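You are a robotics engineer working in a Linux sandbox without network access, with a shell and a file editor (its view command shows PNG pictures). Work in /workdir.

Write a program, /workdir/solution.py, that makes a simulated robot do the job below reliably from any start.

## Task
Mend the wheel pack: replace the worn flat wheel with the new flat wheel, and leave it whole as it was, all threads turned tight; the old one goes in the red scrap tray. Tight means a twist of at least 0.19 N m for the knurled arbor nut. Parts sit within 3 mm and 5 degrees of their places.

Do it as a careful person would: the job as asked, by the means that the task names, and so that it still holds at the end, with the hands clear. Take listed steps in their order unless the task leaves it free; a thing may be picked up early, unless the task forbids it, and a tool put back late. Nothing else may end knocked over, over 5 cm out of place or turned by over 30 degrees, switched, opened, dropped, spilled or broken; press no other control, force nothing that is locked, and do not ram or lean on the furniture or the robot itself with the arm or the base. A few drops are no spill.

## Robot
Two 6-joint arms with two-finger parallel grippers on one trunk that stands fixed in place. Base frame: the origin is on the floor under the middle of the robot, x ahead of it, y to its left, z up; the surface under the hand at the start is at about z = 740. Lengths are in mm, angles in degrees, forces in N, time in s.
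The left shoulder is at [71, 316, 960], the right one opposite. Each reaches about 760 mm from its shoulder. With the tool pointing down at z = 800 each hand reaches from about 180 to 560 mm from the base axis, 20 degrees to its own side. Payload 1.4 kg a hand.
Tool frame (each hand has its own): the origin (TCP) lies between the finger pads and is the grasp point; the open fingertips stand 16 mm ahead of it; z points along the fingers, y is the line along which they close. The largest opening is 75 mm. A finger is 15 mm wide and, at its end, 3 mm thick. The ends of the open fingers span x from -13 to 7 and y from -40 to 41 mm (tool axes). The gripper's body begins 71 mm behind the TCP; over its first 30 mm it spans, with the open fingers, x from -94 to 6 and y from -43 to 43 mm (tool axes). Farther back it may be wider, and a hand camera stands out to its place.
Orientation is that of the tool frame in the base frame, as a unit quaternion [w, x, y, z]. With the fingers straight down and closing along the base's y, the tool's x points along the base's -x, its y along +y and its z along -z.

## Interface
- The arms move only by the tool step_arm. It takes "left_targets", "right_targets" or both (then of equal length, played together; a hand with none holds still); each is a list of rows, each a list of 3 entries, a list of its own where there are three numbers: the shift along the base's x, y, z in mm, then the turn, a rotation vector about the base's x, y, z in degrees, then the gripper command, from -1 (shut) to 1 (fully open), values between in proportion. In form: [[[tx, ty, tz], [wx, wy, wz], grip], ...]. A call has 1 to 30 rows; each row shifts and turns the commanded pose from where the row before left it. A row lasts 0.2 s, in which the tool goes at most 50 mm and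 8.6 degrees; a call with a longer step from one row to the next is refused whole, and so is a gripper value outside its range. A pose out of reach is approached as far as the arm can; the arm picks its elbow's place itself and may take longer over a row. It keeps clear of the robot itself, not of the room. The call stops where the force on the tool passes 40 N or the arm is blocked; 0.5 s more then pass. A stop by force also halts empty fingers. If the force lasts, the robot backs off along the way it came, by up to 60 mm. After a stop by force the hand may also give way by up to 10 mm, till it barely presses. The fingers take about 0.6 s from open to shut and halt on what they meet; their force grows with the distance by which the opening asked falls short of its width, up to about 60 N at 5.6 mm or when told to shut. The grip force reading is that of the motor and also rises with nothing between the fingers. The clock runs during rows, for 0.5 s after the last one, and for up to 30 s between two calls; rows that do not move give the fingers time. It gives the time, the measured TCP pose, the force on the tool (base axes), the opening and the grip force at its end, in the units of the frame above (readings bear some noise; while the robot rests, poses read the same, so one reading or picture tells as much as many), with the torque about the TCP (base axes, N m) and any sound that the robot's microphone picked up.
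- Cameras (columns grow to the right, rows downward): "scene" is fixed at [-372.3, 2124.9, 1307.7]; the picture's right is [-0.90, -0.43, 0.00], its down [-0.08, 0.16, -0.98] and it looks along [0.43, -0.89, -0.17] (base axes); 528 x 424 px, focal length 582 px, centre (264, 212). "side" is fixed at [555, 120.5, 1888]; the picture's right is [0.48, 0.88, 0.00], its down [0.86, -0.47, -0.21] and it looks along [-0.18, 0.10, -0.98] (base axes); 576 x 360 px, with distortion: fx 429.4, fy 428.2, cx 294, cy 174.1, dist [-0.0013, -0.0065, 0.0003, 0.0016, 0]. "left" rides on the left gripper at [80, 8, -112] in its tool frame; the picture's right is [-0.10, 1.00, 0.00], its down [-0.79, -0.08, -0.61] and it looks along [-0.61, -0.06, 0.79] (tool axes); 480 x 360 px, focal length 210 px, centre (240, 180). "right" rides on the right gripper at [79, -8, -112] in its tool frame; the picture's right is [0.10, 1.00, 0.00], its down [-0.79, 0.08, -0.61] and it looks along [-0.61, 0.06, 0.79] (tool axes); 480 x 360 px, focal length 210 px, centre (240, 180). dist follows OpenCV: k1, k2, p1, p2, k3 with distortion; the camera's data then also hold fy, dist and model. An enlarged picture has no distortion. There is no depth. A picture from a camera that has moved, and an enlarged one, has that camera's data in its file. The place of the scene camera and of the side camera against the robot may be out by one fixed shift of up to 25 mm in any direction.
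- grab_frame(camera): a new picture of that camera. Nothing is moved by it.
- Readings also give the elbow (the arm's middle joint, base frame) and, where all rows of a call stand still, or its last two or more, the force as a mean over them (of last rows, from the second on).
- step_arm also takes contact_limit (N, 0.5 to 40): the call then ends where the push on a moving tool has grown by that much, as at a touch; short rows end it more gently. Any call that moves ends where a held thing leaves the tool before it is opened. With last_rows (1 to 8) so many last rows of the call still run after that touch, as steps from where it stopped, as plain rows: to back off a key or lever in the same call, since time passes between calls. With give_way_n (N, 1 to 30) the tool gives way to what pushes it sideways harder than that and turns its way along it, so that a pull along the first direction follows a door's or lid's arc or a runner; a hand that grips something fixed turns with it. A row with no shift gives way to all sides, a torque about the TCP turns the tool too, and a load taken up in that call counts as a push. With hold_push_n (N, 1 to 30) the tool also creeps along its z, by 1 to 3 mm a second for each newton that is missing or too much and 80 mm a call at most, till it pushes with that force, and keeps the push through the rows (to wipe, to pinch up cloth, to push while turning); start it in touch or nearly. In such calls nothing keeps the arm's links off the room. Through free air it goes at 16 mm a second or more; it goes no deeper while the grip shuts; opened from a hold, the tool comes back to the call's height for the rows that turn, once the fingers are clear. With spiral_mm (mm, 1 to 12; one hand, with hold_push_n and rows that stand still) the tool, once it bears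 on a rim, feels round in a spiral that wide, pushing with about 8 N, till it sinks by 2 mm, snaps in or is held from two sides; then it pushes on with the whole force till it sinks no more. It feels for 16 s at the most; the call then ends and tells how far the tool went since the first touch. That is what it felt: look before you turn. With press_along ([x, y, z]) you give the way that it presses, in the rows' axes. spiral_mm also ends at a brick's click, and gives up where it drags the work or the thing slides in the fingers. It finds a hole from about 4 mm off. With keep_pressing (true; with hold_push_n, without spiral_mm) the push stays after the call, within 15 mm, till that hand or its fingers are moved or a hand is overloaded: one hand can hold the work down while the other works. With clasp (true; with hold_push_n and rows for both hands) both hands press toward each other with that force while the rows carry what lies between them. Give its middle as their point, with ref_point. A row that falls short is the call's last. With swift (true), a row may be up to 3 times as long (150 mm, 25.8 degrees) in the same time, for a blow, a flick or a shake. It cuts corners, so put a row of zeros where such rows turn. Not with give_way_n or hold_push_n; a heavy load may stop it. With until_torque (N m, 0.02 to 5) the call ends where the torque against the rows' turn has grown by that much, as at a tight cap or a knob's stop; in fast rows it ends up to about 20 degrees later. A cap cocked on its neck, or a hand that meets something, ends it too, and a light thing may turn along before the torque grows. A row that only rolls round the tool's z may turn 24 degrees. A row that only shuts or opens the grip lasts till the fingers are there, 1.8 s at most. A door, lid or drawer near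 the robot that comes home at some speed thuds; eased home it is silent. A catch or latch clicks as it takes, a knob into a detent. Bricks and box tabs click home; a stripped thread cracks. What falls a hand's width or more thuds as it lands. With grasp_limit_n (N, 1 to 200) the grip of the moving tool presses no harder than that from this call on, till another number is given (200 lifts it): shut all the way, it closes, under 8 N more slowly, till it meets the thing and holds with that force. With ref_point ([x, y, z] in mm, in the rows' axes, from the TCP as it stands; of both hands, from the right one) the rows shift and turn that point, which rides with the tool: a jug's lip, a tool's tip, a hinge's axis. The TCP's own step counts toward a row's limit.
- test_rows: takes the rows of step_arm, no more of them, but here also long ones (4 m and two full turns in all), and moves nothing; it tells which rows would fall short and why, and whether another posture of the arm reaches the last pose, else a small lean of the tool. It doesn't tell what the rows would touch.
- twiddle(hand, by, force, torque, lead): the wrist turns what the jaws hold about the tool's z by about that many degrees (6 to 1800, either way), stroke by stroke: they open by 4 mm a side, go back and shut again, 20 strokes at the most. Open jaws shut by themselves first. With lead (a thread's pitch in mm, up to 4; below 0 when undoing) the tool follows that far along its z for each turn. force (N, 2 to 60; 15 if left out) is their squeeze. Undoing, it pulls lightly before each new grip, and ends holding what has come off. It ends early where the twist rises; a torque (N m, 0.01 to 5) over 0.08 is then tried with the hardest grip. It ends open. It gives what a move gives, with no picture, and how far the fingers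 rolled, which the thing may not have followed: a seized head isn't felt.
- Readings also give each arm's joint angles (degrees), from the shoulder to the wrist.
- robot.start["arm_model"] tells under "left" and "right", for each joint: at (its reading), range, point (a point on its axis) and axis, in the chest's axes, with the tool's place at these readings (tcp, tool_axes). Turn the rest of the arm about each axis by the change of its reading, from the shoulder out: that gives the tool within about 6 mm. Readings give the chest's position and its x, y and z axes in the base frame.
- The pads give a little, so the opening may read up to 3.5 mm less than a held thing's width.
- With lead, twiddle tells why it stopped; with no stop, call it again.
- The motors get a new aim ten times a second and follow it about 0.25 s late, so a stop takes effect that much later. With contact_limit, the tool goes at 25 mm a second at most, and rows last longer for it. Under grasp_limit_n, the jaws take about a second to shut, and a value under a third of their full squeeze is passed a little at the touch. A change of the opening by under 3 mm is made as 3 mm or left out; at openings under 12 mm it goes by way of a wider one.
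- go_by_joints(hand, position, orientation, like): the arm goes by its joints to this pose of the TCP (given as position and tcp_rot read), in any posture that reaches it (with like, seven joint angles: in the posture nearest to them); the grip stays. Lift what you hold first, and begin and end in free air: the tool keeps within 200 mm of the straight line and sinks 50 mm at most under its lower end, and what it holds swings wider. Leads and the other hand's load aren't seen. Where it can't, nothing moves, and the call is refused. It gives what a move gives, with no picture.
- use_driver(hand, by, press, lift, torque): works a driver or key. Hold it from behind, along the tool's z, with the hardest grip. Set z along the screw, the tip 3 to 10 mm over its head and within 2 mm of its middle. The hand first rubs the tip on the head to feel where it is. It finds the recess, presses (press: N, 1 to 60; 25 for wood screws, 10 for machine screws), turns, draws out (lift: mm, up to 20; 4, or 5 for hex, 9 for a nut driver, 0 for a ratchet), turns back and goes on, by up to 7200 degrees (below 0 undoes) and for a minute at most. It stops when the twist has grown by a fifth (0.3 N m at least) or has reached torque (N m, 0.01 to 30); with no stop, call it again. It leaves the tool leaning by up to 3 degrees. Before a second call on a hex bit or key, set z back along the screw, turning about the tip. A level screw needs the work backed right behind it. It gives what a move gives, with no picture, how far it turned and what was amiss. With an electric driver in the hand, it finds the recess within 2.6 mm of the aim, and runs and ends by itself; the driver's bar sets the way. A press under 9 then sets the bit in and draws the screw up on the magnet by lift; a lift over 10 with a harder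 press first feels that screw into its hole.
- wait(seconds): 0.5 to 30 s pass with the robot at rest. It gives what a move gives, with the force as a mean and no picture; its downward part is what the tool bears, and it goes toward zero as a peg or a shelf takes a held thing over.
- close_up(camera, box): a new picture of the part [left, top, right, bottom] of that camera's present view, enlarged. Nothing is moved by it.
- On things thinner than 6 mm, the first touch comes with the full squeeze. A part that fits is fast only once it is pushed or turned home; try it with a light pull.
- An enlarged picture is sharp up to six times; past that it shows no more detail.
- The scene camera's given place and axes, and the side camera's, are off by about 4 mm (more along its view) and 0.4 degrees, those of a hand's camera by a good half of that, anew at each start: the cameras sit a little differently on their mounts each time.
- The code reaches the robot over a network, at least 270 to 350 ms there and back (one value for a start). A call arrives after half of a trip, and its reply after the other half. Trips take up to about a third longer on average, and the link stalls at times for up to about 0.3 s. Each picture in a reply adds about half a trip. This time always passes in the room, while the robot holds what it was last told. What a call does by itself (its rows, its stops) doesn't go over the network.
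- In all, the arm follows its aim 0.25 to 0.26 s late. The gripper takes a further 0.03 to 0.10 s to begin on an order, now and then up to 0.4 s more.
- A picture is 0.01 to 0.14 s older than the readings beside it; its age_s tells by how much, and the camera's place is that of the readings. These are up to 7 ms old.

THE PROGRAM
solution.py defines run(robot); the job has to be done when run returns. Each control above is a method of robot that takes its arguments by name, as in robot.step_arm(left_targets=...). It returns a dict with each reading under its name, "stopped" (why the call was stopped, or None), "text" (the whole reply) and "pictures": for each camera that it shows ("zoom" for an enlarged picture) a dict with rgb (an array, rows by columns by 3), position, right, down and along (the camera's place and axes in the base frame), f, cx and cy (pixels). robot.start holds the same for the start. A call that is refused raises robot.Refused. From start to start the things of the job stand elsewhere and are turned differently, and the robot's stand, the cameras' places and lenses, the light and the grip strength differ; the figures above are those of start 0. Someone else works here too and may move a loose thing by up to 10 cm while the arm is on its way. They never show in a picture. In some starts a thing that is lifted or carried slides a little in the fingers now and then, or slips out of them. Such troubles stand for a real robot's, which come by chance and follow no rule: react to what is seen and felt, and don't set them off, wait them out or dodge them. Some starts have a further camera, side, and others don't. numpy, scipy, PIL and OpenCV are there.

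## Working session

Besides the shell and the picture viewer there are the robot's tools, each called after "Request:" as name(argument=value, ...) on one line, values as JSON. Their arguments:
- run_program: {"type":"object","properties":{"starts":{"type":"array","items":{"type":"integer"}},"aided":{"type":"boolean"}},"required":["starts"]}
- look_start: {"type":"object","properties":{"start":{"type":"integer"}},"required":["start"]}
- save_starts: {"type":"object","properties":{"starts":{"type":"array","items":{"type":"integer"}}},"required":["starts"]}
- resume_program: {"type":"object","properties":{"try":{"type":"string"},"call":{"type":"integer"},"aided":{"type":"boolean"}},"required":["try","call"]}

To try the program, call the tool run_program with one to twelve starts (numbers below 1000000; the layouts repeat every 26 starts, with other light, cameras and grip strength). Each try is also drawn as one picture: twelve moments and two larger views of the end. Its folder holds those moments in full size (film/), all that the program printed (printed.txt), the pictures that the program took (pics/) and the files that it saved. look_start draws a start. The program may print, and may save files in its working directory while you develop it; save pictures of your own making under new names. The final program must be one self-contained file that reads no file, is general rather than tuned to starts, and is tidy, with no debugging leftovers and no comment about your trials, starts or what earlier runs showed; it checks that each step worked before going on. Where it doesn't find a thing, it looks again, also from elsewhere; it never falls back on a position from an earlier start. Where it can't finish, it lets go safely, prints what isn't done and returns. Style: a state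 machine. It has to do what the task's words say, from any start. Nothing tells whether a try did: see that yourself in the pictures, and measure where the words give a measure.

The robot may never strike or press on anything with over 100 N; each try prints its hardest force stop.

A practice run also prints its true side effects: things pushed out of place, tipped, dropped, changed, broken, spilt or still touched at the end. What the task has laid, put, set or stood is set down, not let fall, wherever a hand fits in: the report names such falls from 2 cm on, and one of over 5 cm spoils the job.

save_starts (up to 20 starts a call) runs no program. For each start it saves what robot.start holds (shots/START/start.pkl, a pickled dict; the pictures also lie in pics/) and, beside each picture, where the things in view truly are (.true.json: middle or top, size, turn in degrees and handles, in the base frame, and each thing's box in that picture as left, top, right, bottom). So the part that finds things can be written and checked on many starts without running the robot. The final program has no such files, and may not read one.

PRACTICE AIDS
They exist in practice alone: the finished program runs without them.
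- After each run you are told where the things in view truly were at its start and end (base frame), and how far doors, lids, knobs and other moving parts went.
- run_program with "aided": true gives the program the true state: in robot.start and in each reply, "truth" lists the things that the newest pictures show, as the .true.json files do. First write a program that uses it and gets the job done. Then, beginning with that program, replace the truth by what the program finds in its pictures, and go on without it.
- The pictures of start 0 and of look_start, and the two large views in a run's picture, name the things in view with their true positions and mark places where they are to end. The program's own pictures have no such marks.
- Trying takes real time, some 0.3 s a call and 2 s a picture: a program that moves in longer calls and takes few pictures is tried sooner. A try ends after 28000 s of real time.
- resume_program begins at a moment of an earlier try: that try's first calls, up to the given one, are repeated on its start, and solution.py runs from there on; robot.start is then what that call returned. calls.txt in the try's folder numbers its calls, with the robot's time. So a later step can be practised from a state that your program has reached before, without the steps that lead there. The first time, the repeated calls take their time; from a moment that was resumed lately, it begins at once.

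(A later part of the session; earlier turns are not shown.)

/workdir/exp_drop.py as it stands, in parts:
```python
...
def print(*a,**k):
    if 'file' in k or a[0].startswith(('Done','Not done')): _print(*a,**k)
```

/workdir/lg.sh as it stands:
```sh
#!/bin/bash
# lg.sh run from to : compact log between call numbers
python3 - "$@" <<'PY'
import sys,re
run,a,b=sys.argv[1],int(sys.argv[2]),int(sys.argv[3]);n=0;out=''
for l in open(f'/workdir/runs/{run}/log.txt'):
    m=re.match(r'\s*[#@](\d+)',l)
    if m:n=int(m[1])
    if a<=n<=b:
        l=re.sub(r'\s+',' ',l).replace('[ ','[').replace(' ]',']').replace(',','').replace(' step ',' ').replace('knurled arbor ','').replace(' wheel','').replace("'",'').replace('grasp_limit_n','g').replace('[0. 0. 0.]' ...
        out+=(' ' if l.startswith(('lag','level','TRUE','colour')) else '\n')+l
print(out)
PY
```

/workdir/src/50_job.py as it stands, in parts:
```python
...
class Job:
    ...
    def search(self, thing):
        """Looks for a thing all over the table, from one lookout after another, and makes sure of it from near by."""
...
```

```bash
cd /workdir && cat src/40_hand.py
```

```text
# --------------------------------------------------------------------------
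# One arm with its gripper and camera.
# --------------------------------------------------------------------------

FULL_OPENING = 75.0
READY_OPENING = 56.0
GRIP_FORCE = 50.0
FINGERTIP = np.array([5.5, 0.0, 13.0])
# Points on the underside of the fingers, the gripper's body and the camera, in tool axes.
FINGER_POINTS = np.array([(x, side * y, z) for side in (-1, 1) for z, back, y in
                          ((13, -6, 31), (-15, -30, 36), (-45, -55, 48), (-71, -94, 58), (-71, -94, 20))
                          for x in np.linspace(back, 6, 4)])
CAMERA_POINTS = np.array([(x, y, z) for x, z in ((40, -112), (70, -98), (98, -104), (116, -126)) for y in (-26, 0, 26)])


class Arm:
    """Tells from the arm's model which poses it reaches."""

    STRAIGHTEST_ELBOW = 24.0

    def __init__(self, model, chest):
        self.home, self.limits = np.array(model["at"], float), np.array(model["range"], float)
        self.points, self.axes = apply(chest, model["point"]), np.array(model["axis"], float) @ chest[:3, :3].T
        self.tool = squared(chest @ pose(model["tcp"], np.array(model["tool_axes"], float).T))
        self.moving = [i for i, axis in enumerate(self.axes) if norm(axis) > 0.5]
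        self.base = self.points[0]

    def forward(self, angles):
        """The tool's pose, and how it changes with each joint."""
        T, hinges = np.eye(4), []
        for i in self.moving:
            hinges.append((T[:3, :3] @ self.axes[i], apply(T, self.points[i])))
            R = turn(unit(self.axes[i]) * (angles[i] - self.home[i]))
            T = T @ pose(self.points[i] - R @ self.points[i], R)
        T = T @ self.tool
        axes, points = (np.array(column) for column in zip(*hinges))
        return T, np.c_[np.cross(axes, T[:3, 3] - points), 200 * axes].T

    def margin(self, goal):
        """The degrees that the tightest joint has left at this pose; below 0 where it is out of reach."""
        angles = np.array([0.0, 40, 0, 90, 50, 90, 0])
        for _ in range(25):
            T, J = self.forward(angles)
            error = np.r_[goal[:3, 3] - T[:3, 3], 200 * cv2.Rodrigues(goal[:3, :3] @ T[:3, :3].T)[0].ravel()]
            if norm(error) < 0.3:
                left = np.minimum(angles - self.limits[:, 0], self.limits[:, 1] - angles)[self.moving]
                return min(left.min(), angles[3] - self.STRAIGHTEST_ELBOW)
            step = np.degrees(np.linalg.solve(J.T @ J + 25 * np.eye(len(self.moving)), J.T @ error))
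            angles[self.moving] += step * min(1.0, 25 / np.abs(step).max())
            angles = np.clip(angles, self.limits[:, 0], self.limits[:, 1])
        return -1.0


class Hand:
    """Poses here are the readings corrected by what the hand's camera last showed."""

    def __init__(self, robot, side):
        start = robot.start
        self.robot, self.side = robot, side
        self.arm = Arm(start["arm_model"][side], pose(start["chest position"], np.array(start["chest axes"], float).T))
        self.outward = 1.0 if side == "left" else -1.0
        self.shift, self.twist = np.zeros(3), np.eye(3)
        self.jaws = FULL_OPENING
        self.part = self.in_hand = None
        self.note(start)
        self.aim = self.read
        self.mount = self.given_mount = inverse(self.read) @ camera_of(start["pictures"][side])
        self.wood = (35.0, 0.5, 0.75)
        self.lens = View(start["pictures"][side], self)

    def note(self, reply):
        w, x, y, z = reply[self.side + "_tcp_rot"]
        self.read = pose(reply[self.side + "_position"], Rotation.from_quat([x, y, z, w]).as_matrix())
        self.time, self.opening = reply["time"], reply[self.side + "_grip_width"]
        self.lift, self.torque = reply[self.side + "_contact_force"][2], reply[self.side + "_torque"][2]

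    def corrected(self, T):
        return pose(T[:3, 3] + self.shift, self.twist @ T[:3, :3])

    def uncorrected(self, T):
        return pose(T[:3, 3] - self.shift, self.twist.T @ T[:3, :3])

    @property
    def pose(self):
        return self.corrected(self.read)

    @property
    def lag(self):
        """How far the tool stands from where it was told to go."""
        return self.read[:3, 3] - self.aim[:3, 3]

    @property
    def held(self):
        """The pose of the held part."""
        return self.pose @ self.in_hand

    @property
    def has_hold(self):
        return self.jaws == 0 and 28 < self.opening < 48

    @property
    def holds_upside_down(self):
        return self.in_hand[2, 2] > 0

    @property
    def load(self):
        """The held part with its pose, as a list of the things that block the camera's sight."""
        return [(self.part, self.held)] if self.part else []

    def margin(self, goal):
        """The joints' margin, both by the readings and as the arm truly stands."""
        return min(self.arm.margin(self.uncorrected(goal)), self.arm.margin(goal))

    def bearing(self, T):
        """The heading from the shoulder to T."""
        return np.degrees(np.arctan2(T[1, 3] - self.arm.base[1], T[0, 3] - self.arm.base[0]))

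    def underside(self):
        points = [FINGER_POINTS, CAMERA_POINTS]
        if self.part:
            points += [around(self.in_hand, share * self.part.radius, 0, 0) for share in (0.1, 0.5, 1.0)]
        return np.vstack(points)

    def trim(self, seen, known):
        """Corrects the readings so that a thing seen at one pose lies at its known one."""
        true = squared(known @ inverse(seen) @ self.pose)
        self.shift, self.twist = true[:3, 3] - self.read[:3, 3], true[:3, :3] @ self.read[:3, :3].T

    def level_by(self, seen):
        """Corrects the readings by a thing that lies flat on the table, and gives that thing's pose."""
        R, tool = turn_onto(seen[:3, 2], UP), self.pose[:3, 3]
        known = standing(tool + R @ (seen[:3, 3] - tool)) @ pose(rotation=R @ seen[:3, :3])
        self.trim(seen, known)
        return known

    def take_bearing(self, seen, known):
        """Corrects the readings, their heading too, by a thing that lies flat at a known place some way off."""
        seen, tool = self.level_by(seen), self.pose[:3, 3]
        R = turn_onto(*((T[:3, 3] - tool) * [1, 1, 0] for T in (seen, known)))
        if norm(turn_vector(R)) < 10 and apart(seen, known) < 45:
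            self.trim(seen, pose(known[:3, 3], R @ seen[:3, :3]))

    def row(self, shift=(0, 0, 0), rotation=(0, 0, 0)):
        return [[float(s) for s in shift], [float(r) for r in rotation], 2 * self.jaws / FULL_OPENING - 1]

    def send(self, rows, **options):
        """Plays the rows. Tells whether the twist that was asked for ended them."""
        for first in range(0, len(rows), 30):
            batch = rows[first:first + 30]
            reply = self.robot.step_arm(**{self.side + "_targets": batch}, **options)
            self.note(reply)
            for shift, rotation, _ in batch:
                self.aim = stepped(self.aim, shift, rotation)
            stopped = reply["stopped"] or ("out of reach" if "out of reach" in reply["text"] else None)
            if stopped:
                self.aim = self.read
            if self.part and (not self.has_hold or "left the tool" in (stopped or "")):
                raise Setback(f"the {self.part.name} slipped out of the {self.side} hand")
            if stopped and "until_torque" in options and "torque" in stopped:
                return True
            if stopped:
                raise Setback(f"the {self.side} hand didn't get there: {stopped}")
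        return False

    def move(self, *goals, step=30.0, swing=8.3, first=0, fine=False, **options):
        """Goes through the goals on straight lines, after first rows in which only the jaws move.

        A fine move also makes up for the lag that friction has left.
        """
        rows, here = [self.row()] * first, self.aim
        if fine:
            here = shifted(here, np.clip(self.lag, -4, 4))
        for goal in map(self.uncorrected, goals):
            shift, rotation = way_between(here, goal)
            for left in range(int(max(1, np.ceil(norm(shift) / step), np.ceil(norm(rotation) / swing))), 0, -1):
                shift, rotation = np.round(np.array(way_between(here, goal)) / left, 1)
                rows.append(self.row(shift, rotation))
                here = stepped(here, shift, rotation)
        return self.send(rows, **options)

    def shut(self):
        """Shuts the jaws. Tells whether they hold something as wide as a hub."""
        self.jaws = 0.0
        self.send([self.row()] * 2, grasp_limit_n=GRIP_FORCE)
        return self.has_hold

    def let_go(self):
        """Takes the strain off the arm, then opens the jaws: only a little where a finger may be in a bore."""
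        self.move(self.pose)
        self.part, self.jaws = None, self.opening + 12 if self.part and self.holds_upside_down else READY_OPENING
        self.send([self.row()] * 2)

    def pulls_free(self):
        """Whether what the jaws grip follows a light pull upward."""
        gripped = self.pose
        self.move(shifted(gripped, UP * 8), step=2)
        return self.pose[2, 3] - gripped[2, 3] > 4.5

    def look(self, points=None, border=0.0):
        """A picture, enlarged round these points if any are given."""
        if points is None:
            picture = self.robot.grab_frame(camera=self.side)["pictures"][self.side]
        else:
            size = np.array([self.lens.width, self.lens.height])
            P = apply(inverse(self.pose @ self.mount), points)
            uv = np.clip(self.lens.pixels(np.vstack([P - [border, border, 0], P + [border, border, 0]])), 0, size)
            half = size / 2 * np.clip((np.ptp(uv, axis=0) / size).max(), 1 / 6, 1)
            middle = np.clip((uv.min(0) + uv.max(0)) / 2, half, size - half)
            box = [int(round(c)) for c in np.r_[middle - half, middle + half]]
            picture = self.robot.close_up(camera=self.side, box=box)["pictures"]["zoom"]
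        self.read = camera_of(picture) @ inverse(self.given_mount)
        return View(picture, self)

    def look_at(self, shape, guess, span):
        points, _ = shape.edges((inverse(guess) @ self.pose @ self.mount)[:3, 3], 6.0)
        return self.look(apply(guess, points), span + 2)

    def find_own_fingers(self):
        """Learns how the camera sits on its mount from where it sees the fingertips."""
        half = self.opening / 2 + 12
        view = self.look(apply(self.pose, [(5, y, z) for y in (-half, half) for z in (-25, 24)]))
        view.clear[3:-3, 3:-3] = True
        seen, support = view.find(fingers_at(self.opening), self.pose, span=7, sway=0.2, slack=3)
        if support < 0.65 or norm(seen[:3, 3] - self.pose[:3, 3]) > 14:
            return False
        self.mount = inverse(seen) @ view.camera
        return True

    def study_load(self):
        """Measures how the part sits in the fingers, in which it may have slid or tipped."""
        for span, tips in ((5, [0]), (14, [0, -14, 14, -28, 28])):
            view, hub = self.look_at(self.part, self.held, span), self.pose @ pose(FINGERTIP * UP)
            guesses = [hub @ pose(rotation=turn([0, tip, 0])) @ inverse(hub) @ self.held for tip in tips]
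            seen, support = best_of(view.find(self.part, guess, span, sway=span) for guess in guesses)
            if support > self.part.good_fit:
                self.in_hand = inverse(self.pose) @ seen
                return
        raise Setback(f"the {self.part.name} can't be made out in the fingers")
```

```bash
cd /workdir && cat > lagstat.py <<'EOF'
import re,glob,sys,numpy as np
np.set_printoptions(precision=1,suppress=True,linewidth=200)
for run in sorted(sum([glob.glob(f'runs/{b}_start*') for b in sys.argv[1:]],[])):
    st=None;D={};k=0
    for l in open(run+'/log.txt'):
        m=re.match(r"== (\w+) \(call (\d+).*\] \[(.*)\]",l)
        if m: st=m[1]+':'+m[3].replace("'",'').replace('knurled arbor ','').replace('thick ','')[:3];k=0
        m=re.match(r'\s+lag \[(.*?)\]',l)
        if m:
            k+=1
            v=np.array(m[1].split(),float)
            if st.startswith('slip_on') and k<=2 or st.startswith('pull_off') and k<=2: D.setdefault(st,[]).append(v)
    print(run[5:],' '.join(f"{k.split(':')[1] or 'free'}{np.mean(v,0)}" for k,v in D.items() if k.split(':')[1] in('','new','bev','nut')).replace('  ',' '))
EOF
python3 lagstat.py 019 024 018 016
```

```text
016_start10 free[ 0.6 -0.4 0.1] new[-0.8 0.4 -2. ] bev[-1.1 0.4 -0.7] nut[-0.3 0.5 -1.1]
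016_start11 free[ 0.1 -0.3 -0. ] new[-3.8 1.7 -3.5] bev[-1.3 1.1 -2. ] nut[ 0. -0.1 -1.2]
016_start12 free[-0.1 -0.1 0.7] new[-2.  0.9 -1.2] bev[-0.3 0.1 0.5] nut[-0.8 0.4 0. ]
016_start13 free[0. 0.1 0.7] new[-1.1 -0.4 -1.8] bev[-0.9 -0.3 0.2] nut[-0.4 -1.2 0.2]
016_start14 free[ 0. -0.3 0.4] new[-1.4 0. -1.1] bev[-1.5 0.6 -1.6] nut[-0.6 -0.2 -0.5]
016_start16 free[-0.2 -0.5 0.7] new[-1.9 1.9 -0.6] bev[-2.  0.8 -1.6] nut[-0.6 0.4 -0.2]
016_start17 free[0.4 0. 0.9] new[-0.8 0.1 -2.1] bev[-0.8 0.1 -1.5] nut[-0.5 0.4 -0.7]
016_start2 free[ 0. -0.1 0.6] new[-1.7 -0.1 -1.9] bev[-0.8 -0.1 -1.6] nut[-0.6 -0.4 -1.1]
016_start5 free[0.1 0.2 1.1] new[-1.9 0.9 -1.9] bev[-1.6 -0.2 -1.1] nut[-0.3 -0.3 -1.1]
016_start9 free[-0.3 0.1 1.4] new[-2. -0.2 -1.2] bev[-0.6 0.3 -2.4] nut[-2.5 -0.6 -2. ]
018_start130 free[ 0.7 -0.4 0.3]
018_start131 free[-0.3 0.2 0.7] new[-2.2 -0.8 -1.7] bev[-1.4 0.1 -2.8] nut[ 0.6 0.2 -0.7]
018_start133 free[ 0.3 -0.5 0.8] new[-3.2 1.4 -2.5] bev[-1.8 0.5 -1.8] nut[ 0.8 -0.6 -2.2]
018_start134 free[-0.3 -0.8 0.7]
018_start136 free[-0.2 0.  0.9] new[-2.2 0.4 -2. ] bev[-0.4 0.7 -0.4] nut[-0.6 0.6 -1.6]
018_start138 free[-0.8 -0.4 0.7] new[-1.6 0.4 -1.9] bev[-1.3 -0.4 -0.8] nut[-0.5 0. -0.1]
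018_start140 free[-0.3 -0.1 1. ] new[-0.9 -0.4 -0.8] bev[-1.2 -1.4 0.2]
018_start141 free[ 0. -0.2 1.1] new[-2.3 -0.6 -2. ] bev[-0.5 -0.6 -1.5] nut[-0.8 -0.4 -0.2]
018_start142 free[-0.5 0.  0.8] new[-0.6 0.1 -0.6]
018_start145 free[0. 0.1 0.8] new[-2.6 -0.3 -2.5] bev[-0.7 -1.8 -0.4] nut[-0.7 -0.7 -0.6]
018_start148 free[-0.3 -0.7 0.4] new[-2.2 0.7 0.2] bev[-1.4 -0.1 -1.3] nut[-1.1 -1.6 0.2]
018_start150 free[-0.  0.1 0.9] new[-0.9 0.6 -1.4] bev[-0.8 0.2 -0.8] nut[-0.1 -0.4 0.3]
019_start200 free[-0.6 -0.1 0. ] new[-3.4 0.2 -5.3] bev[-2.7 -0.9 -4.7] nut[-2.6 0.6 -3.2]
019_start201 free[-0.4 -0.2 0.8] new[-3.8 0.2 -2.9] bev[-1.6 -1.2 -3.2] nut[-0.5 0.1 -0.2]
019_start202 free[-0.2 -0.5 0.2] new[-2.3 0.7 -3.2] bev[-1.7 -0.8 -1.7] nut[ 0.1 -0.8 -0. ]
019_start203 free[-0.2 0.3 0.5] new[-3.6 0.2 -2.2] bev[-2.1 -0.8 -0.8] nut[-0.2 0.2 0.4]
019_start204 free[-0.5 0.3 0.7] new[-2.8 0.8 -1.4] bev[-1.5 0.4 0.5] nut[-0.7 -0.2 -0.4]
019_start205 free[0.1 0.4 0.5] new[-2.4 -0.2 -0.9] bev[-1.7 0.4 -1.5] nut[-0.3 -0.6 0.3]
019_start206 free[0.3 0.2 1.2] new[-2.1 0.1 -2.2] bev[-1.2 0. -0.7] nut[ 0.1 -0.3 0.3]
019_start207 free[ 0.1 -0.4 1. ] new[-0.1 1.3 -0.6] bev[-0.4 1.4 -1.5] nut[1.1 0.9 0.4]
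019_start208 free[-0.1 -0.1 0.8] new[-1.6 0.3 -1.8] bev[-1.4 -0.2 -1.9] nut[-0.5 -0.9 -0.7]
019_start209 free[0.1 0.1 1.2] new[-2. -1. -0.9] bev[-1.7 -0.9 -2.7] nut[-0.6 -0.4 0.2]
019_start210 free[ 0.2 -0.2 1. ] new[-2.2 0.5 -1.4] bev[-1.  0.2 -1.5] nut[ 0.7 -0.9 -0.2]
019_start211 free[ 0. -0.2 0.7] new[-2.4 0.6 -2.1] bev[-1.3 0.1 -1.9] nut[-0.3 0.1 -0.7]
024_start212 free[ 0. -0.4 0.7] new[-2.6 -0.7 -2.1] bev[-2.9 -0.6 -2. ] nut[-0.9 -0.7 0.3]
024_start213 free[-0.6 -0.3 0.4] new[-2.3 1.9 -0.7] bev[-1.7 -0.6 -0.9] nut[-0.8 -0.9 1.2]
024_start214 free[-0.5 -0.  1.4] new[-2.2 0.5 -0.7] bev[-0.9 0.6 -0.5] nut[-0.5 -0.1 0.1]
024_start215 free[-0.2 0.1 0.4] new[-2.4 0.2 -1.5] bev[-2.2 -0.1 -1.9] nut[-0.9 0.2 -1.6]
024_start216 free[-0.2 0.5 1. ]
024_start217 free[-0.5 0.5 0.7] new[-2.1 0.2 -0.8] bev[-1.5 1. -2. ] nut[-0.8 0.  0.6]
024_start218 free[-5.4 -1. -1.1] new[-6.9 -1.4 -2.4]
024_start219 free[ 0.2 -0.2 0.5]
024_start220 free[-0.3 -0.1 0.8] new[-2.1 -0.7 0. ] bev[-0.8 -0.2 -0.8] nut[-0.3 0.2 -0.3]
024_start221 free[-0.4 0.  0.3] new[-3.1 0.7 -1.1] bev[-1.4 0.3 -0.6] nut[-0.2 -0.3 -0.9]
024_start222 free[ 0.1 -0.6 0.3] new[-1.1 -0.3 -1.9] bev[-0.7 0.9 -1.7] nut[ 0.5 -0.4 -1.7]
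024_start223 free[-0.6 -0.5 1.3] new[-1.5 -0.2 -2. ]
```

```bash
cd /workdir && ./lg.sh 024_start218 112 162 | grep -v "find pack" | cut -c1-300
```

```text
#112 t243 l n24 [1.1 -4. 0.8] [-8.8 -3.3 189.8] -> [452.7 413.5 880.5] F [-1.0 0.2 -0.8] T [0.04 0.02 -0.02] w 37.0 52.1 lag [-3.2 -1.1 0.3] [-0.3 0.68 -0.42]
#113 t245 l n5 [-3.2 -1.1 8.3] [-0.3 0.7 -0.4] -> [452.3 412.9 887.0] F [0.8 1.1 -4.6] T [0.0 -0.04 -0.01] w 37.0 52.1 lag [-0.4 -0.6 -1.5] [0.07 0.07 -0.01]
#114 t246 l n1 [-0.4 -0.6 0.1] [0.1 0.1 0.] -> [452.4 413.0 887.4] F [2.9 1.4 -2.0] T [-0.01 -0.02 -0.01] w 37.0 51.8 lag [0.1 0.1 -1.2] [-0.1 -0.12 -0.02]
#115 t249 l n12 [0.9 3.1 8.] [3.7 0.8 -94.6] -> [452.0 415.7 895.2] F [-0.8 -0.4 -1.2] T [-0.01 0.02 0.06] w 37.0 52.0 lag [-1.2 -0.3 -1.4] [0.19 0.28 0.48]
@116 find nut span 5 s=0.83 at [452.14 415.12 874.08] d [-0.27 -0.02 -0.01] rot [0.04 0.38 0.] TRUE nut [454.0 413.0 880.0] -70.0 0 [872.0 888.0]
== set_down (call 117 cpu 25) [worn flat bevel thick spacer dish] [nut]
DROP nut 1
#118 t253 l n4 [-19.3 1.5 2.6] [0.3 0.3 1.5] -> [434.3 417.1 899.1] F [-3.1 -1.3 -0.9] T [-0.03 -0.01 0.03] w 0.0 36.2 lag [0.4 -0.4 -0.1] [-0.02 -0.04 -0.08]
!! set_down Setback(the nut slipped out of the left hand)
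== recover (call 118 cpu 25) [worn flat bevel thick spacer dish] [nut]
#119 t255 l n1 [0.4 -0.4 -0.1] [0. 0. -0.1] -> [434.4 417.1 899.1] F [-3.3 -2.0 -1.4] T [-0.04 0.0 0.03] w 0.0 35.5 lag [0.1 0. -0.] [-0.02 -0.04 0.02]
#120 t256 l n2 0 0 -> [434.3 416.8 898.7] F [0.8 -1.4 1.3] T [0.0 -0.02 -0.01] w 55.7 0.1 lag [-0. -0.3 -0.4] [-0.02 -0.04 0.02]
== trace (call 120 cpu 25) [worn flat bevel thick spacer dish] []
#121 t258 l n3 [16. 0.7 9.4] [1.5 -2.5 -1.3] -> [448.8 418.2 908.3] F [1.1 0.7 0.1] T [-0.04 0.04 0.02] w 55.7 0.1 lag [-1.5 0.4 -0.2] [-0.15 0.13 0.06]
== unscrew (call 122 cpu 25) [worn flat bevel thick spacer dish nut] []
#123 t260 l n3 [0.1 0. -0.2] [-0.7 2.9 0.1] -> [449.9 417.9 909.0] F [-3.5 0.1 0.2] T [0.0 0.0 -0.01] w 55.7 0.0 lag [-0.5 0.1 0.7] [-0.16 -0.31 0.06]
#125 t263 l n3 [0.6 -0.5 -25.4] [-0.1 0.1 -0.1] -> [451.0 417.6 883.6] F [0.8 -0.9 2.6] T [-0.04 0.07 0.0] w 55.7 0.1 lag [-0. 0.3 0.7] [-0.08 -0.29 0.17]
#127 t267 l n8 [1.5 2.4 -1.] [3.2 3.1 -94.9] {swift: True} -> [452.0 420.0 882.0] F [-5.1 -2.1 -0.2] T [0.06 -0.02 0.08] w 61.6 0.1 lag [-0.5 0.3 0.1] [-0.07 -0.21 0.21]
#129 t269 l n1 [1.8 -0.4 -2.2] [-1. -0.7 0.1] -> [453.9 419.8 880.0] F [-6.6 -1.7 -0.3] T [0.02 0.07 -0.01] w 61.6 0.1 lag [-0.4 0.5 0.3] [0.22 0.19 0.2]
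#130 t271 l n2 0 0 {g: 50.0} -> [454.7 419.9 880.7] F [5.9 2.7 3.0] T [-0.11 0.48 0.03] w 37.0 51.8 lag [0.4 0.6 1.] [0.01 -0.09 0.06]
#131 t274 l n24 [1.1 -3.9 0.8] [-8.7 -3.2 189.8] -> [477.7 418.2 886.1] F [0.7 0.4 -0.5] T [0.0 -0.07 -0.01] w 0.0 36.9 stopped in row 12 (left hand): the held thing left the tool; the commanded pose is now the measured one [stopped in row 12 (left hand): the held thing left the tool; the commanded 
!! unscrew Setback("the left hand didnt get there: stopped in row 12 (left hand): the held thing left the tool; the commanded pose is now the measured one")
== recover (call 131 cpu 27) [worn flat bevel thick spacer dish nut] []
#132 t276 l n1 0 0 -> [476.1 417.9 885.6] F [-0.7 -0.3 -0.8] T [-0.01 -0.1 -0.03] w 0.0 36.9 lag [-1.6 -0.3 -0.5] [-0.17 0.46 0.09]
#133 t277 l n2 0 0 -> [474.7 417.6 885.1] F [2.3 0.2 0.4] T [-0.06 -0.05 -0.01] w 55.9 0.0 lag [-3. -0.6 -1.] [-0.06 0.83 -0.]
#134 t279 l n2 [-3. -0.6 8.] [-0.1 0.8 0.] -> [470.5 417.5 891.4] F [-0.3 0.8 -2.5] T [0.0 -0.07 -0.01] w 55.9 0.0 lag [-4.2 -0.1 -2.7] [0.06 1.07 0.14]
== unscrew (call 134 cpu 27) [worn flat bevel thick spacer dish nut] []
#135 t280 l n4 [-22. -0.9 12.4] [-0.7 5.2 8.6] -> [449.2 416.5 904.5] F [1.5 -0.8 0.4] T [0.0 0.04 -0.02] w 55.9 0.1 lag [-3.5 -0.2 -2.] [-0.08 1.01 -0.32]
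#137 t283 l n3 [-2.2 2.1 -23.3] [0.9 0.6 0.2] -> [445.9 418.9 883.0] F [-0.2 -0.4 2.4] T [-0.07 0.05 -0.08] w 55.9 0.1 lag [-4.6 0.1 -0.2] [-0.25 1.07 0.22]
#139 t287 l n8 [1.6 2.2 -1.4] [3.2 3.2 -95.1] {swift: True} -> [448.5 421.9 881.4] F [-6.0 -2.5 -0.8] T [0.07 0.02 0.04] w 61.8 0.1 lag [-3.6 0.9 -0.4] [0.99 -0.26 0.22]
#141 t289 l n1 [2.3 -2.3 -1.9] [-0.9 -0.6 0.] -> [450.0 420.0 879.2] F [1.1 -0.3 0.1] T [0.0 0.02 0.0] w 61.8 0.1 lag [-4.4 1.3 -0.7] [1.27 -0.03 0.33]
#142 t291 l n2 0 0 {g: 50.0} -> [453.6 420.4 879.7] F [-3.2 0.1 -0.2] T [0.14 -0.29 -0.02] w 36.7 52.0 lag [-0.8 1.7 -0.2] [1.33 -0.57 -0.09]
#143 t294 l n24 [1.1 -3.9 0.8] [-8.6 -3.4 189.7] -> [478.3 423.9 885.9] F [0.1 -0.3 -0.3] T [0.02 -0.07 0.02] w 0.0 36.8 stopped in row 12 (left hand): the held thing left the tool; the commanded pose is now the measured one [stopped in row 12 (left hand): the held thing left the tool; the commanded
!! unscrew Setback("the left hand didnt get there: stopped in row 12 (left hand): the held thing left the tool; the commanded pose is now the measured one")
== recover (call 143 cpu 29) [worn flat bevel thick spacer dish nut] []
#144 t295 l n1 0 0 -> [475.9 423.1 885.1] F [0.6 -0.3 0.1] T [0.01 0.0 -0.01] w 0.0 36.5 lag [-2.4 -0.8 -0.8] [-0.14 0.46 -0.02]
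#145 t297 l n2 0 0 -> [473.3 422.0 884.0] F [-4.1 -0.8 -0.7] T [0.08 -0.05 -0.04] w 56.5 0.1 lag [-5. -1.9 -1.9] [-0.19 1.18 -0.01]
#146 t298 l n2 [-5. -1.9 8.4] [-0.2 1.2 0.] -> [469.3 420.8 893.0] F [-2.4 0.4 -1.4] T [0.0 -0.01 -0.03] w 56.5 0.1 lag [-4. -1.2 -1.3] [-0.19 1.25 -0.02]
== unscrew (call 146 cpu 29) [worn flat bevel thick spacer dish nut] []
#147 t300 l n4 [-20.5 -5.9 12.4] [-2.2 4.5 8.6] -> [448.3 414.2 904.0] F [-4.3 -2.0 -2.1] T [0.01 -0.04 0.02] w 56.5 0.1 lag [-4.5 -1.9 -2.7] [-0.3 1.19 -0.12]
#149 t302 l n3 [-2. 1.8 -23.3] [0.8 0.5 0.1] -> [446.0 415.6 882.5] F [-3.1 -1.3 0.2] T [-0.08 0.01 -0.03] w 56.5 0.0 lag [-4.8 -2.3 -0.9] [-0.69 0.98 -0.14]
#151 t306 l n8 [1.5 3.2 -1.9] [3.3 3.3 -94.9] {swift: True} -> [447.7 420.4 880.9] F [-7.6 -1.9 -0.8] T [0.1 0.0 0.05] w 62.5 0.0 lag [-4.6 -0.7 -0.6] [1.16 0.13 0.25]
#153 t308 l n1 [2.4 -3.2 -1.6] [-0.9 -0.6 -0.2] -> [449.3 417.3 878.6] F [0.6 0.5 1.7] T [0.0 0.07 0.01] w 62.5 0.1 lag [-5.4 -0.6 -1.3] [1.31 0.28 -0.01]
#154 t310 l n2 0 0 {g: 50.0} -> [453.9 418.3 878.9] F [-4.6 -1.4 0.2] T [0.07 -0.32 0.02] w 37.0 52.2 lag [-0.8 0.4 -1.] [1.53 -0.37 -0.09]
#155 t316 l n24 [1.2 -4. 0.7] [-8.5 -3.3 189.8] -> [451.9 413.3 879.5] F [5.5 1.7 1.9] T [0.01 0.06 -0.05] w 37.0 51.7 lag [-4. -0.6 -1.1] [-1.09 -0.79 -0.12]
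#156 t318 l n4 [-4. -0.6 6.9] [-1.1 -0.8 -0.1] -> [447.3 412.6 883.9] F [0.6 0.0 -1.8] T [0.05 -0.04 0.0] w 37.0 51.7 lag [-4.6 -0.7 -3.6] [-0.63 -0.12 0.04]
#157 t319 l n1 [-4.6 -0.7 -3.6] [-0.6 -0.1 0.] -> [441.7 410.8 881.2] F [4.9 0.8 -0.6] T [-0.01 -0.01 0.02] w 37.0 51.8 lag [-5.6 -1.8 -2.7] [-0.84 -0.13 -0.31]
#158 t323 l n15 [7.4 5.3 -4.2] [10.3 4. -189.7] {swift: True} -> [450.3 416.3 879.1] F [-8.1 -2.3 -0.5] T [-0.07 -0.03 0.04] w 62.0 0.1 lag [-4.4 -1.6 -0.6] [1.37 0.56 0.05]
!! unscrew Setback("the nut doesnt show in its place on the arbor")
== recover (call 159 cpu 31) [worn flat bevel thick spacer dish] []
#160 t325 l n3 [-4.6 -1.8 14.5] [1.4 0.5 0.1] -> [446.1 415.0 891.8] F [5.5 2.8 -0.9] T [-0.02 -0.02 -0.02] w 62.0 0.1 lag [-4. -1.1 -2.4] [0.9 -0.11 -0.17]
== trace (call 160 cpu 31) [worn flat bevel thick spacer dish] []
#161 t329 l n14 [2.9 -1.6 12.6] [-6.4 -6.8 94.4] -> [448.0 412.3 905.4] F [1.7 0.3 0.4] T [-0.05 -0.03 -0.01] w 56.1 0.1 lag [-5. -2.2 -1.4] [-0.56 1.3 -0.26]
```

```bash
cd /workdir && ./lg.sh 024_start218 100 112 | cut -c1-260; ./lg.sh 024_start218 121 131 | grep "find pack" | cut -c1-260; grep -E "^#131 " runs/024_start218/log.txt; cat exp_drop.py
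```

```text
#100 t212 l n1 [-0.9 -0.5 -6.] [-0.1 0.5 0.1] -> [451.9 413.3 879.6] F [9.1 3.2 0.9] T [-0.26 0.52 -0.01] w 36.3 50.8 lag [0.6 -0.4 -1.3] [0.05 -0.16 -0.15]
#101 t216 l n15 [3. 5.3 -1.9] [8.9 2. -188.8] {swift: True} -> [454.2 419.4 879.4] F [0.0 0.4 -0.9] T [-0.01 -0.03 0.08] w 62.3 0.1 lag [-0.1 0.4 0.4] [-0.01 0.1 0.23]
@102 find pack span 8 s=0.80 at [453.82 415.73 740.] d [0.05 0.71 -0.] rot [0.04 0.01 0.06] colour dark 12 12 level 117.2 TRUE nut [453.0 415.0 865.0] 6.0 0 [857.0 873.0]
#103 t219 l n1 [0.1 0.6 0.] [0. 0. 0.1] -> [454.3 419.4 879.4] F [-0.6 -0.2 -0.6] T [0.02 0.01 0.01] w 62.3 0.0 lag [-0.1 -0.2 0.4] [-0.01 0.08 -0.03]
#104 t221 l n2 0 0 {g: 50.0} -> [454.7 419.6 879.2] F [6.2 1.2 2.6] T [-0.03 0.33 0.01] w 36.7 52.4 lag [0.3 0. 0.2] [0.11 -0.29 0.19]
#105 t226 l n24 [1.2 -4. 0.8] [-8.9 -3.3 189.7] -> [451.8 415.3 880.0] F [7.0 -0.5 0.8] T [0.15 0.28 0.06] w 36.5 50.9 lag [-3.8 -0.3 0.2] [0.03 0.79 -0.25]
#106 t228 l n5 [-3.8 -0.3 8.2] [0. 0.8 -0.3] -> [451.1 414.5 881.9] F [-6.5 -1.0 -15.5] T [0.07 -0.25 0.01] w 36.5 50.8 lag [-0.7 -0.8 -6.1] [-0.2 0.29 -0.]
#107 t229 l n1 [-0.7 -0.8 -6.1] [-0.2 0.3 0.] -> [451.8 414.9 880.7] F [8.8 2.8 -1.2] T [-0.11 0.08 0.01] w 36.5 50.8 lag [0.7 0.4 -1.2] [0.09 -0.08 -0.01]
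#108 t233 l n15 [3.3 5.1 -2.1] [9. 2.2 -189.5] {swift: True} -> [454.7 418.9 880.0] F [-7.1 -2.2 -1.2] T [-0.08 -0.04 0.03] w 61.6 0.1 lag [0.3 -0.7 0.2] [0.17 0.16 0.14]
@109 find pack span 8 s=0.79 at [454.08 414. 739.8] d [0.32 -1.02 -0.2] rot [-0. 0.02 -0.15] colour dark 12 12 level 117.8 TRUE nut [453.0 415.0 866.0] -166.0 0 [858.0 874.0]
#110 t236 l n1 [0.4 -1. -0.4] [0. 0. -0.1] -> [454.9 419.0 880.2] F [-3.6 -0.6 0.0] T [-0.01 -0.04 0.0] w 61.6 0.1 lag [0.1 0.4 0.8] [0.09 0.08 0.33]
#111 t237 l n2 0 0 {g: 50.0} -> [455.1 418.4 880.2] F [4.9 0.9 2.6] T [-0.11 0.37 -0.01] w 37.0 51.6 lag [0.3 -0.2 0.8] [0.13 -0.26 0.21]
#112 t243 l n24 [1.1 -4. 0.8] [-8.8 -3.3 189.8] -> [452.7 413.5 880.5] F [-1.0 0.2 -0.8] T [0.04 0.02 -0.02] w 37.0 52.1 lag [-3.2 -1.1 0.3] [-0.3 0.68 -0.42]
@122 find pack span 8 s=0.83 at [452.99 415.29 739.83] d [-0.77 0.28 -0.17] rot [0.17 0.07 0.07] colour dark 12 12 level 118.2 TRUE nut [453.0 415.0 866.0] -70.0 0 [858.0 874.0]
@124 find pack span 8 s=0.82 at [454.3 414.14 739.45] d [0.54 -0.88 -0.55] rot [-0.13 0.01 -0.13] colour dark 12 12 level 118.2 TRUE nut [453.0 415.0 866.0] -70.0 0 [858.0 874.0]
@126 find pack span 8 s=0.79 at [453.65 414.89 739.91] d [-0.11 -0.12 -0.09] rot [0.02 -0. -0.01] colour dark 12 12 level 118.2 TRUE nut [453.0 415.0 866.0] -70.0 0 [858.0 874.0]
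@128 find pack span 8 s=0.80 at [457.26 412.37 738.95] d [3.5 -2.64 -1.05] rot [-0.96 -0.69 0.19] colour dark 12 12 level 118.2 TRUE nut [453.0 415.0 866.0] -70.0 0 [858.0 874.0]
#131 t274 step l n24 [ 1.1 -3.9  0.8] [ -8.7  -3.2 189.8]  -> [477.7, 418.2, 886.1] F [0.7, 0.4, -0.5] T [0.0, -0.07, -0.01] w 0.0 36.9 stopped in row 12 (left hand): the held thing left the tool; the commanded pose is now the measured one ['stopped in row 12 (left hand): the held thing left the tool; the commanded pose is now the measured one']
import sys as _sys
_send1=Hand.send
_RNG=[None];_N=[0]
def _dsend(self,rows,**k):
    st=_sys._getframe(3).f_code.co_name
    if self.part and _N[0]<3 and len(rows)>=6 and _sys._getframe(2).f_code.co_name=='travel' and _RNG[0].random()<dict(set_down=.35,scrap=.3,slip_on=.12).get(st,0)*(.3 if self.part is SPACER else 1):
        _N[0]+=1
        i=int(_RNG[0].integers(1,min(len(rows),7) if st=='set_down' else len(rows)));rows=[list(r) for r in rows[:i+1]]
        rows[i][2]=2*48/75-1
        rows+=[[[0,0,0],[0,0,0],2*48/75-1],[[0,0,0],[0,0,0],-1]]
        _p('DROP',self.part.name,i);print('Test drop')
    return _send1(self,rows,**k)
Hand.send=_dsend
def run(robot):
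    _RNG[0]=np.random.default_rng(int(np.asarray(robot.start['pictures']['left']['rgb']).sum()))
    _CAP[0]=1000
    robot=_REC[0]=_Rec(robot);J=Job(robot)
    try: J.run(J.survey)
    except Exception as e:
        import traceback;_p(traceback.format_exc());print('Not done: DEV CRASH',repr(e)[:150])
    finally: _p(_TM,'cpu',_time.process_time())
_print=print
def print(*a,**k):
    if 'file' in k or a[0].startswith(('Done','Not done')): _print(*a,**k)
```

```bash
cd /workdir && grep -l "left the tool" runs/*/log.txt | tr '\n' ' '; echo; grep -hE "^#.*stopped" runs/01[4-9]*/log.txt runs/02*/log.txt | grep -v "until_torque" | cut -c1-230 | sed -E 's/ +/ /g' | head -40
```

```text
runs/010_start3/log.txt runs/011_start8/log.txt runs/013_start1/log.txt runs/014_start1/log.txt runs/014_start10/log.txt runs/016_start13/log.txt runs/016_start16/log.txt runs/016_start17/log.txt runs/017_start107/log.txt runs/017_start111/log.txt runs/017_start127/log.txt runs/018_start140/log.txt runs/019_start202/log.txt runs/019_start207/log.txt runs/024_start212/log.txt runs/024_start213/log.txt runs/024_start217/log.txt runs/024_start218/log.txt 
#99 t217 step l n3 [ 0. 0. -24.] [-0.1 0. 0. ] -> [438.0, 424.3, 780.0] F [-0.9, -0.5, 2.1] T [0.03, 0.04, 0.07] w 12.4 0.0 stopped in row 3 (left hand): the held thing left the tool; the commanded pose is now the measured 
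#285 t480 step l n5 [ 0.8 0.7 36.8] [0.2 0. 0. ] -> [545.4, 157.8, 798.5] F [-0.1, 1.0, 0.9] T [-0.02, -0.02, 0.0] w 0.0 39.7 stopped in row 5 (left hand): the held thing left the tool; the commanded pose is now the measured on
#238 t437 step l n5 [ 0.8 -1. 36.1] [-0.2 -0.2 0.1] -> [435.1, -138.2, 806.4] F [4.5, -4.7, 0.0] T [0.03, 0.0, 0.0] w 0.0 42.8 stopped in row 5 (left hand): the held thing left the tool; the commanded pose is now the measured o
#275 t504 step l n5 [ 0. 0. 38.2] [-0.2 -0.3 -0.1] -> [408.5, -39.2, 806.2] F [2.5, -3.6, -1.5] T [0.03, 0.01, -0.01] w 0.0 42.4 stopped in row 5 (left hand): the held thing left the tool; the commanded pose is now the measure
#226 t404 step r n24 [ 126.3 -422.5 19.3] [ 1.6 3.3 -48.9] -> [462.6, -60.4, 865.0] F [1.5, 1.2, -0.8] T [-0.01, 0.03, -0.02] w 0.0 37.5 stopped in row 14 (right hand): the held thing left the tool; the commanded pose is now
#112 t240 step l n12 [-132.3 63.1 -93.6] [-0.3 -0.4 11.7] -> [489.7, 395.1, 902.0] F [-2.2, 0.0, -2.3] T [-0.01, -0.02, -0.03] w 0.0 0.7 stopped in row 5 (left hand): the held thing left the tool; the commanded pose is now the
#395 t629 step l n5 [-0.6 -0.1 37. ] [0. 0. 0.] -> [483.0, 513.6, 805.0] F [-2.7, -0.9, -3.8] T [0.02, -0.04, 0.02] w 0.0 25.4 stopped in row 5 (left hand): the held thing left the tool; the commanded pose is now the measured one
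#258 t467 step l n1 [-0.1 0.6 -0.8] [0. 0.1 0. ] -> [379.0, -77.2, 807.9] F [2.6, -2.5, -0.1] T [0.02, -0.03, 0.02] w 0.0 0.0 stopped in row 1 (left hand): the held thing left the tool; the commanded pose is now the measured on
#162 t311 step l n13 [-110.2 -107.9 -94.3] [ -0.1 0.3 -13.2] -> [428.3, 342.3, 840.9] F [-3.0, 0.5, -0.5] T [-0.01, 0.01, -0.04] w 0.0 11.6 stopped in row 8 (left hand): the held thing left the tool; the commanded pose is now 
#223 t412 step r n10 [ 80. -160. -20.] [ -0.9 1.1 -22. ] -> [350.4, -428.4, 1001.1] F [-0.3, 5.0, 3.6] T [0.07, 0.16, 0.02] w 75.0 0.1 stopped in row 9 (right hand): the arm was blocked (forearm on something outside); the com
#274 t485 step r n10 [ 80. -160. -20.] [ -0.8 1.1 -22. ] -> [357.6, -430.4, 999.8] F [0.0, 1.1, -0.2] T [0.04, 0.02, 0.0] w 75.0 0.0 stopped in row 9 (right hand): the arm was blocked; the commanded pose is now the measured o
#327 t559 step r n10 [ 80. -160. -20.] [ -0.9 1.1 -22. ] -> [358.0, -430.0, 998.0] F [-0.7, 2.2, 1.2] T [0.03, 0.06, -0.01] w 75.0 0.1 stopped in row 9 (right hand): the arm was blocked; the commanded pose is now the measured
#379 t632 step r n10 [ 80. -160. -20.] [ -0.9 1.1 -22.1] -> [354.7, -429.9, 1000.9] F [-1.2, 2.6, 4.1] T [0.07, 0.11, -0.01] w 75.0 0.0 stopped in row 9 (right hand): the arm was blocked (forearm on something outside); the co
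#430 t702 step r n10 [ 80. -160. -20.] [ -0.9 1.2 -22. ] -> [357.3, -429.2, 998.7] F [0.9, 0.8, 1.5] T [0.01, 0.05, 0.01] w 75.0 0.1 stopped in row 9 (right hand): the arm was blocked; the commanded pose is now the measured o
#481 t772 step r n10 [ 80. -160. -20.] [ -0.8 1.1 -22. ] -> [356.6, -430.3, 1000.7] F [1.6, 1.0, 3.5] T [0.05, 0.1, -0.02] w 75.0 0.1 stopped in row 9 (right hand): the arm was blocked; the commanded pose is now the measured 
#531 t842 step r n10 [ 80. -160. -20.] [ -0.9 1.2 -22. ] -> [359.2, -429.9, 998.5] F [-0.7, 3.4, 0.6] T [0.04, 0.02, -0.04] w 75.0 0.1 stopped in row 9 (right hand): the arm was blocked (forearm on something outside); the com
#582 t912 step r n10 [ 80. -160. -20.] [ -0.8 1.1 -22. ] -> [354.4, -429.2, 1000.0] F [-0.7, 3.7, 1.7] T [0.06, 0.1, 0.02] w 75.0 0.1 stopped in row 9 (right hand): the arm was blocked (forearm on something outside); the comm
#418 t660 step l n8 [ 6.4 9.7 44.5] [ 2.2 -1.5 0.7] -> [366.1, 423.4, 773.6] F [1.1, 1.5, -0.5] T [-0.05, -0.02, 0.0] w 56.1 0.1 stopped in row 4 (left hand): the held thing left the tool; the commanded pose is now the measured
#499 t780 step l n7 [ 3.7 5.5 37.5] [ 0.9 -1.1 0.1] -> [371.1, 427.9, 779.7] F [0.8, 1.2, -0.2] T [0.0, 0.04, 0.02] w 56.4 0.0 stopped in row 4 (left hand): the held thing left the tool; the commanded pose is now the measured o
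#191 t347 step l n2 [ 0. 0. -4.] [0. 0. 0.] -> [322.7, 312.7, 763.4] F [-3.4, -0.5, 17.6] T [-0.3, -0.01, -0.05] w 38.2 51.6 stopped in row 2 (left hand): the force on the tool passed its limit at 45 N (the readings are from aft
#150 t304 step l n18 [-66.2 298.7 -94.6] [ 0.6 1.7 36.5] -> [510.6, 395.4, 803.6] F [-5.8, -1.1, -0.2] T [-0.01, -0.05, -0.04] w 0.0 6.5 stopped in row 12 (left hand): the held thing left the tool; the commanded pose is now the 
#236 t424 step r n2 [ 0.9 -0.9 9.8] [-0.1 0.2 -0.1] -> [402.2, 32.5, 805.2] F [-1.4, -0.5, -0.6] T [0.0, 0.0, 0.02] w 0.0 39.6 stopped in row 1 (right hand): the held thing left the tool; the commanded pose is now the measured 
#422 t689 step l n14 [ 60.1 -182. 100.6] [ 1.3 0.5 -22.4] -> [519.9, 412.6, 878.7] F [1.9, 0.8, 1.2] T [-0.01, 0.01, 0.01] w 0.0 40.2 stopped in row 8 (left hand): the held thing left the tool; the commanded pose is now the
#206 t380 step l n13 [-146.5 -28.1 -94.8] [ 0.2 -0.3 -3.6] -> [416.1, 286.8, 824.3] F [2.6, 0.6, -0.9] T [0.0, 0.05, -0.01] w 0.0 37.4 stopped in row 11 (left hand): the held thing left the tool; the commanded pose is now the m
#168 t322 step l n15 [ 0.1 -3.5 0.5] [ 6. -6.3 119.6] -> [575.7, 319.2, 882.0] F [2.1, 0.9, 0.5] T [0.06, -0.07, -0.02] w 0.0 41.3 stopped in row 11 (left hand): the held thing left the tool; the commanded pose is now the mea
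#187 t353 step l n12 [-99.6 123.9 -95.7] [ 3.4 -1.2 17.3] -> [453.0, 431.5, 798.4] F [1.7, 0.4, -0.6] T [0.01, -0.05, 0.01] w 0.0 40.4 stopped in row 12 (left hand): the held thing left the tool; the commanded pose is now the mea
#131 t274 step l n24 [ 1.1 -3.9 0.8] [ -8.7 -3.2 189.8] -> [477.7, 418.2, 886.1] F [0.7, 0.4, -0.5] T [0.0, -0.07, -0.01] w 0.0 36.9 stopped in row 12 (left hand): the held thing left the tool; the commanded pose is now the mea
#143 t294 step l n24 [ 1.1 -3.9 0.8] [ -8.6 -3.4 189.7] -> [478.3, 423.9, 885.9] F [0.1, -0.3, -0.3] T [0.02, -0.07, 0.02] w 0.0 36.8 stopped in row 12 (left hand): the held thing left the tool; the commanded pose is now the me
```

```bash
cd /workdir && python3 - <<'EOF'
import re,glob,numpy as np
np.set_printoptions(precision=1,suppress=True,linewidth=200)
for f in sorted(glob.glob('runs/01[4-9]*/log.txt')+glob.glob('runs/02*/log.txt')):
    L=open(f).read().split('\n');calls=[];st=''
    for i,l in enumerate(L):
        m=re.match(r'== (\w+)',l)
        if m: st=m[1]
        m=re.match(r'#(\d+) t\d+ step (\w) n(\d+) \[(.*?)\] \[(.*?)\].*?-> \[(.*?)\]',l)
        if m:
            lag=re.search(r'lag \[(.*?)\] \[(.*?)\]',L[i+1])
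            calls.append((int(m[1]),m[2],int(m[3]),np.array(m[4].split(),float),np.array(m[6].split(','),float),'stopped' in l and 'until_torque' not in l,np.array(lag[1].split(),float) if lag else None,st,re.search(r'row (\d+)',l),'DROP' in L[i-1]))
    for k,c in enumerate(calls):
        if c[5] and '018_start130' not in f:
            prev=[p for p in calls[:k] if p[1]==c[1]][-1];nx=[p for p in calls[k+1:] if p[1]==c[1]][:6]
            print(f[5:-8],c[0],c[7],'test' if c[9] else '',f'row {c[8][1]}/{c[2]}','cmd',c[3],'went',c[4]-prev[4],'lags',*[n[6] for n in nx[0:6:2]])
EOF
```

```text
014_start1 99 set_down  row 3/3 cmd [  0.   0. -24.] went [  0.9  -1.6 -22.2] lags [0.  0.4 0.3] [-0.6 -1.4 -0.7] [1.1 0.8 1.9]
014_start10 285 pick_up  row 5/5 cmd [ 0.8  0.7 36.8] went [ 0.3 -0.3 37. ] lags [0. 0. 0.] [-0.4  0.3 -1.8] [-0.2  0.4 -0.3]
016_start13 238 pick_up  row 5/5 cmd [ 0.8 -1.  36.1] went [-0.5  0.6 32.9] lags [-0.1  0.1  0. ] [ 0.2 -0.7 -0.4] [ 1.5 -0.6  2.9]
016_start13 275 pick_up  row 5/5 cmd [ 0.   0.  38.2] went [-0.2  0.4 35.3] lags [0.  0.  0.1] [2.3 0.4 1.9] [ 0.3 -0.6  2.2]
016_start16 226 scrap  row 14/24 cmd [ 126.3 -422.5   19.3] went [  66.2 -222.9   51.7] lags [0.  0.1 0. ] [-1.5 -0.9  0.2] [ 0.2 -0.3  0.5]
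016_start17 112 set_down  row 5/12 cmd [-132.3   63.1  -93.6] went [-64.   28.9   4.2] lags [ 0.  -0.1 -0.1] [ 0.1 -0.5 -1.8] [3.9 1.4 1.1]
017_start107 395 pick_up  row 5/5 cmd [-0.6 -0.1 37. ] went [-0.6  0.4 34.2] lags [-0.1  0.  -0.8] [-0.4 -0.1 -1. ] [0.  0.4 0.4]
017_start111 258 recover  row 1/1 cmd [-0.1  0.6 -0.8] went [0.6 0.7 1. ] lags [0. 0. 0.] [ 0.1 -0.2 -0.1] [-1.2  0.5  1.5]
017_start127 162 set_down  row 8/13 cmd [-110.2 -107.9  -94.3] went [-71.9 -71.7 -49.9] lags [0. 0. 0.] [ 0.5 -0.3 -0.8] [-1.3  0.1  0.2]
018_start140 418 recover  row 4/8 cmd [ 6.4  9.7 44.5] went [-5.4 -3.8 11. ] lags [ 0.4 -0.2 -1.2] [-1.5 -0.5  0.9] [ 0.1  0.5 -0.1]
018_start140 499 recover  row 4/7 cmd [ 3.7  5.5 37.5] went [-2.3 -1.8  9.9] lags [ 0.1 -0.2 -0.4] [-2.   0.   1.9] [-1.  -0.6  0.7]
019_start200 191 set_down  row 2/2 cmd [ 0.  0. -4.] went [ 1.1 -0.2  1.7] lags [-3.3 -0.9 -4.6] [-3.9 -0.4 -2.8] [-4.6 -0.5  1.4]
019_start202 150 set_down  row 12/18 cmd [-66.2 298.7 -94.6] went [-37.7 179.2 -93.5] lags [0.1 0.  0.2] [ 0.1 -0.1 -0.6] [-0.9  0.1  0.4]
019_start207 236 recover  row 1/2 cmd [ 0.9 -0.9  9.8] went [0.3 0.1 1. ] lags [0.1 0.  0.1] [1.3 2.  0.2] [ 0.3 -0.8  2.3]
024_start212 422 slip_on  row 8/14 cmd [  60.1 -182.   100.6] went [ 28.1 -86.3  76.7] lags [0. 0. 0.] [ 2.8 -0.3  0.7] [-0.8 -0.2  1.8]
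024_start213 206 set_down  row 11/13 cmd [-146.5  -28.1  -94.8] went [-135.   -26.6  -74.4] lags [ 0.  -0.1  0. ] [ 1.2 -0.   2.1] [-0.5  0.5  2. ]
024_start217 168 unscrew  row 11/15 cmd [ 0.1 -3.5  0.5] went [18.6  4.8  4.5] lags [-1.1 -0.2 -0.5] [-3.2 -1.8 -1.7] [-2.6 -1.9 -0. ]
024_start217 187 set_down  row 12/12 cmd [-99.6 123.9 -95.7] went [-99.2 121.9 -93.9] lags [0.1 0.1 0. ] [ 0.   0.3 -0.9] [-0.8  1.1  0.7]
024_start218 131 unscrew  row 12/24 cmd [ 1.1 -3.9  0.8] went [23.  -1.7  5.4] lags [-1.6 -0.3 -0.5] [-4.2 -0.1 -2.7] [-4.6  0.1 -0.2]
024_start218 143 unscrew  row 12/24 cmd [ 1.1 -3.9  0.8] went [24.7  3.5  6.2] lags [-2.4 -0.8 -0.8] [-4.  -1.2 -1.3] [-4.8 -2.3 -0.9]
```

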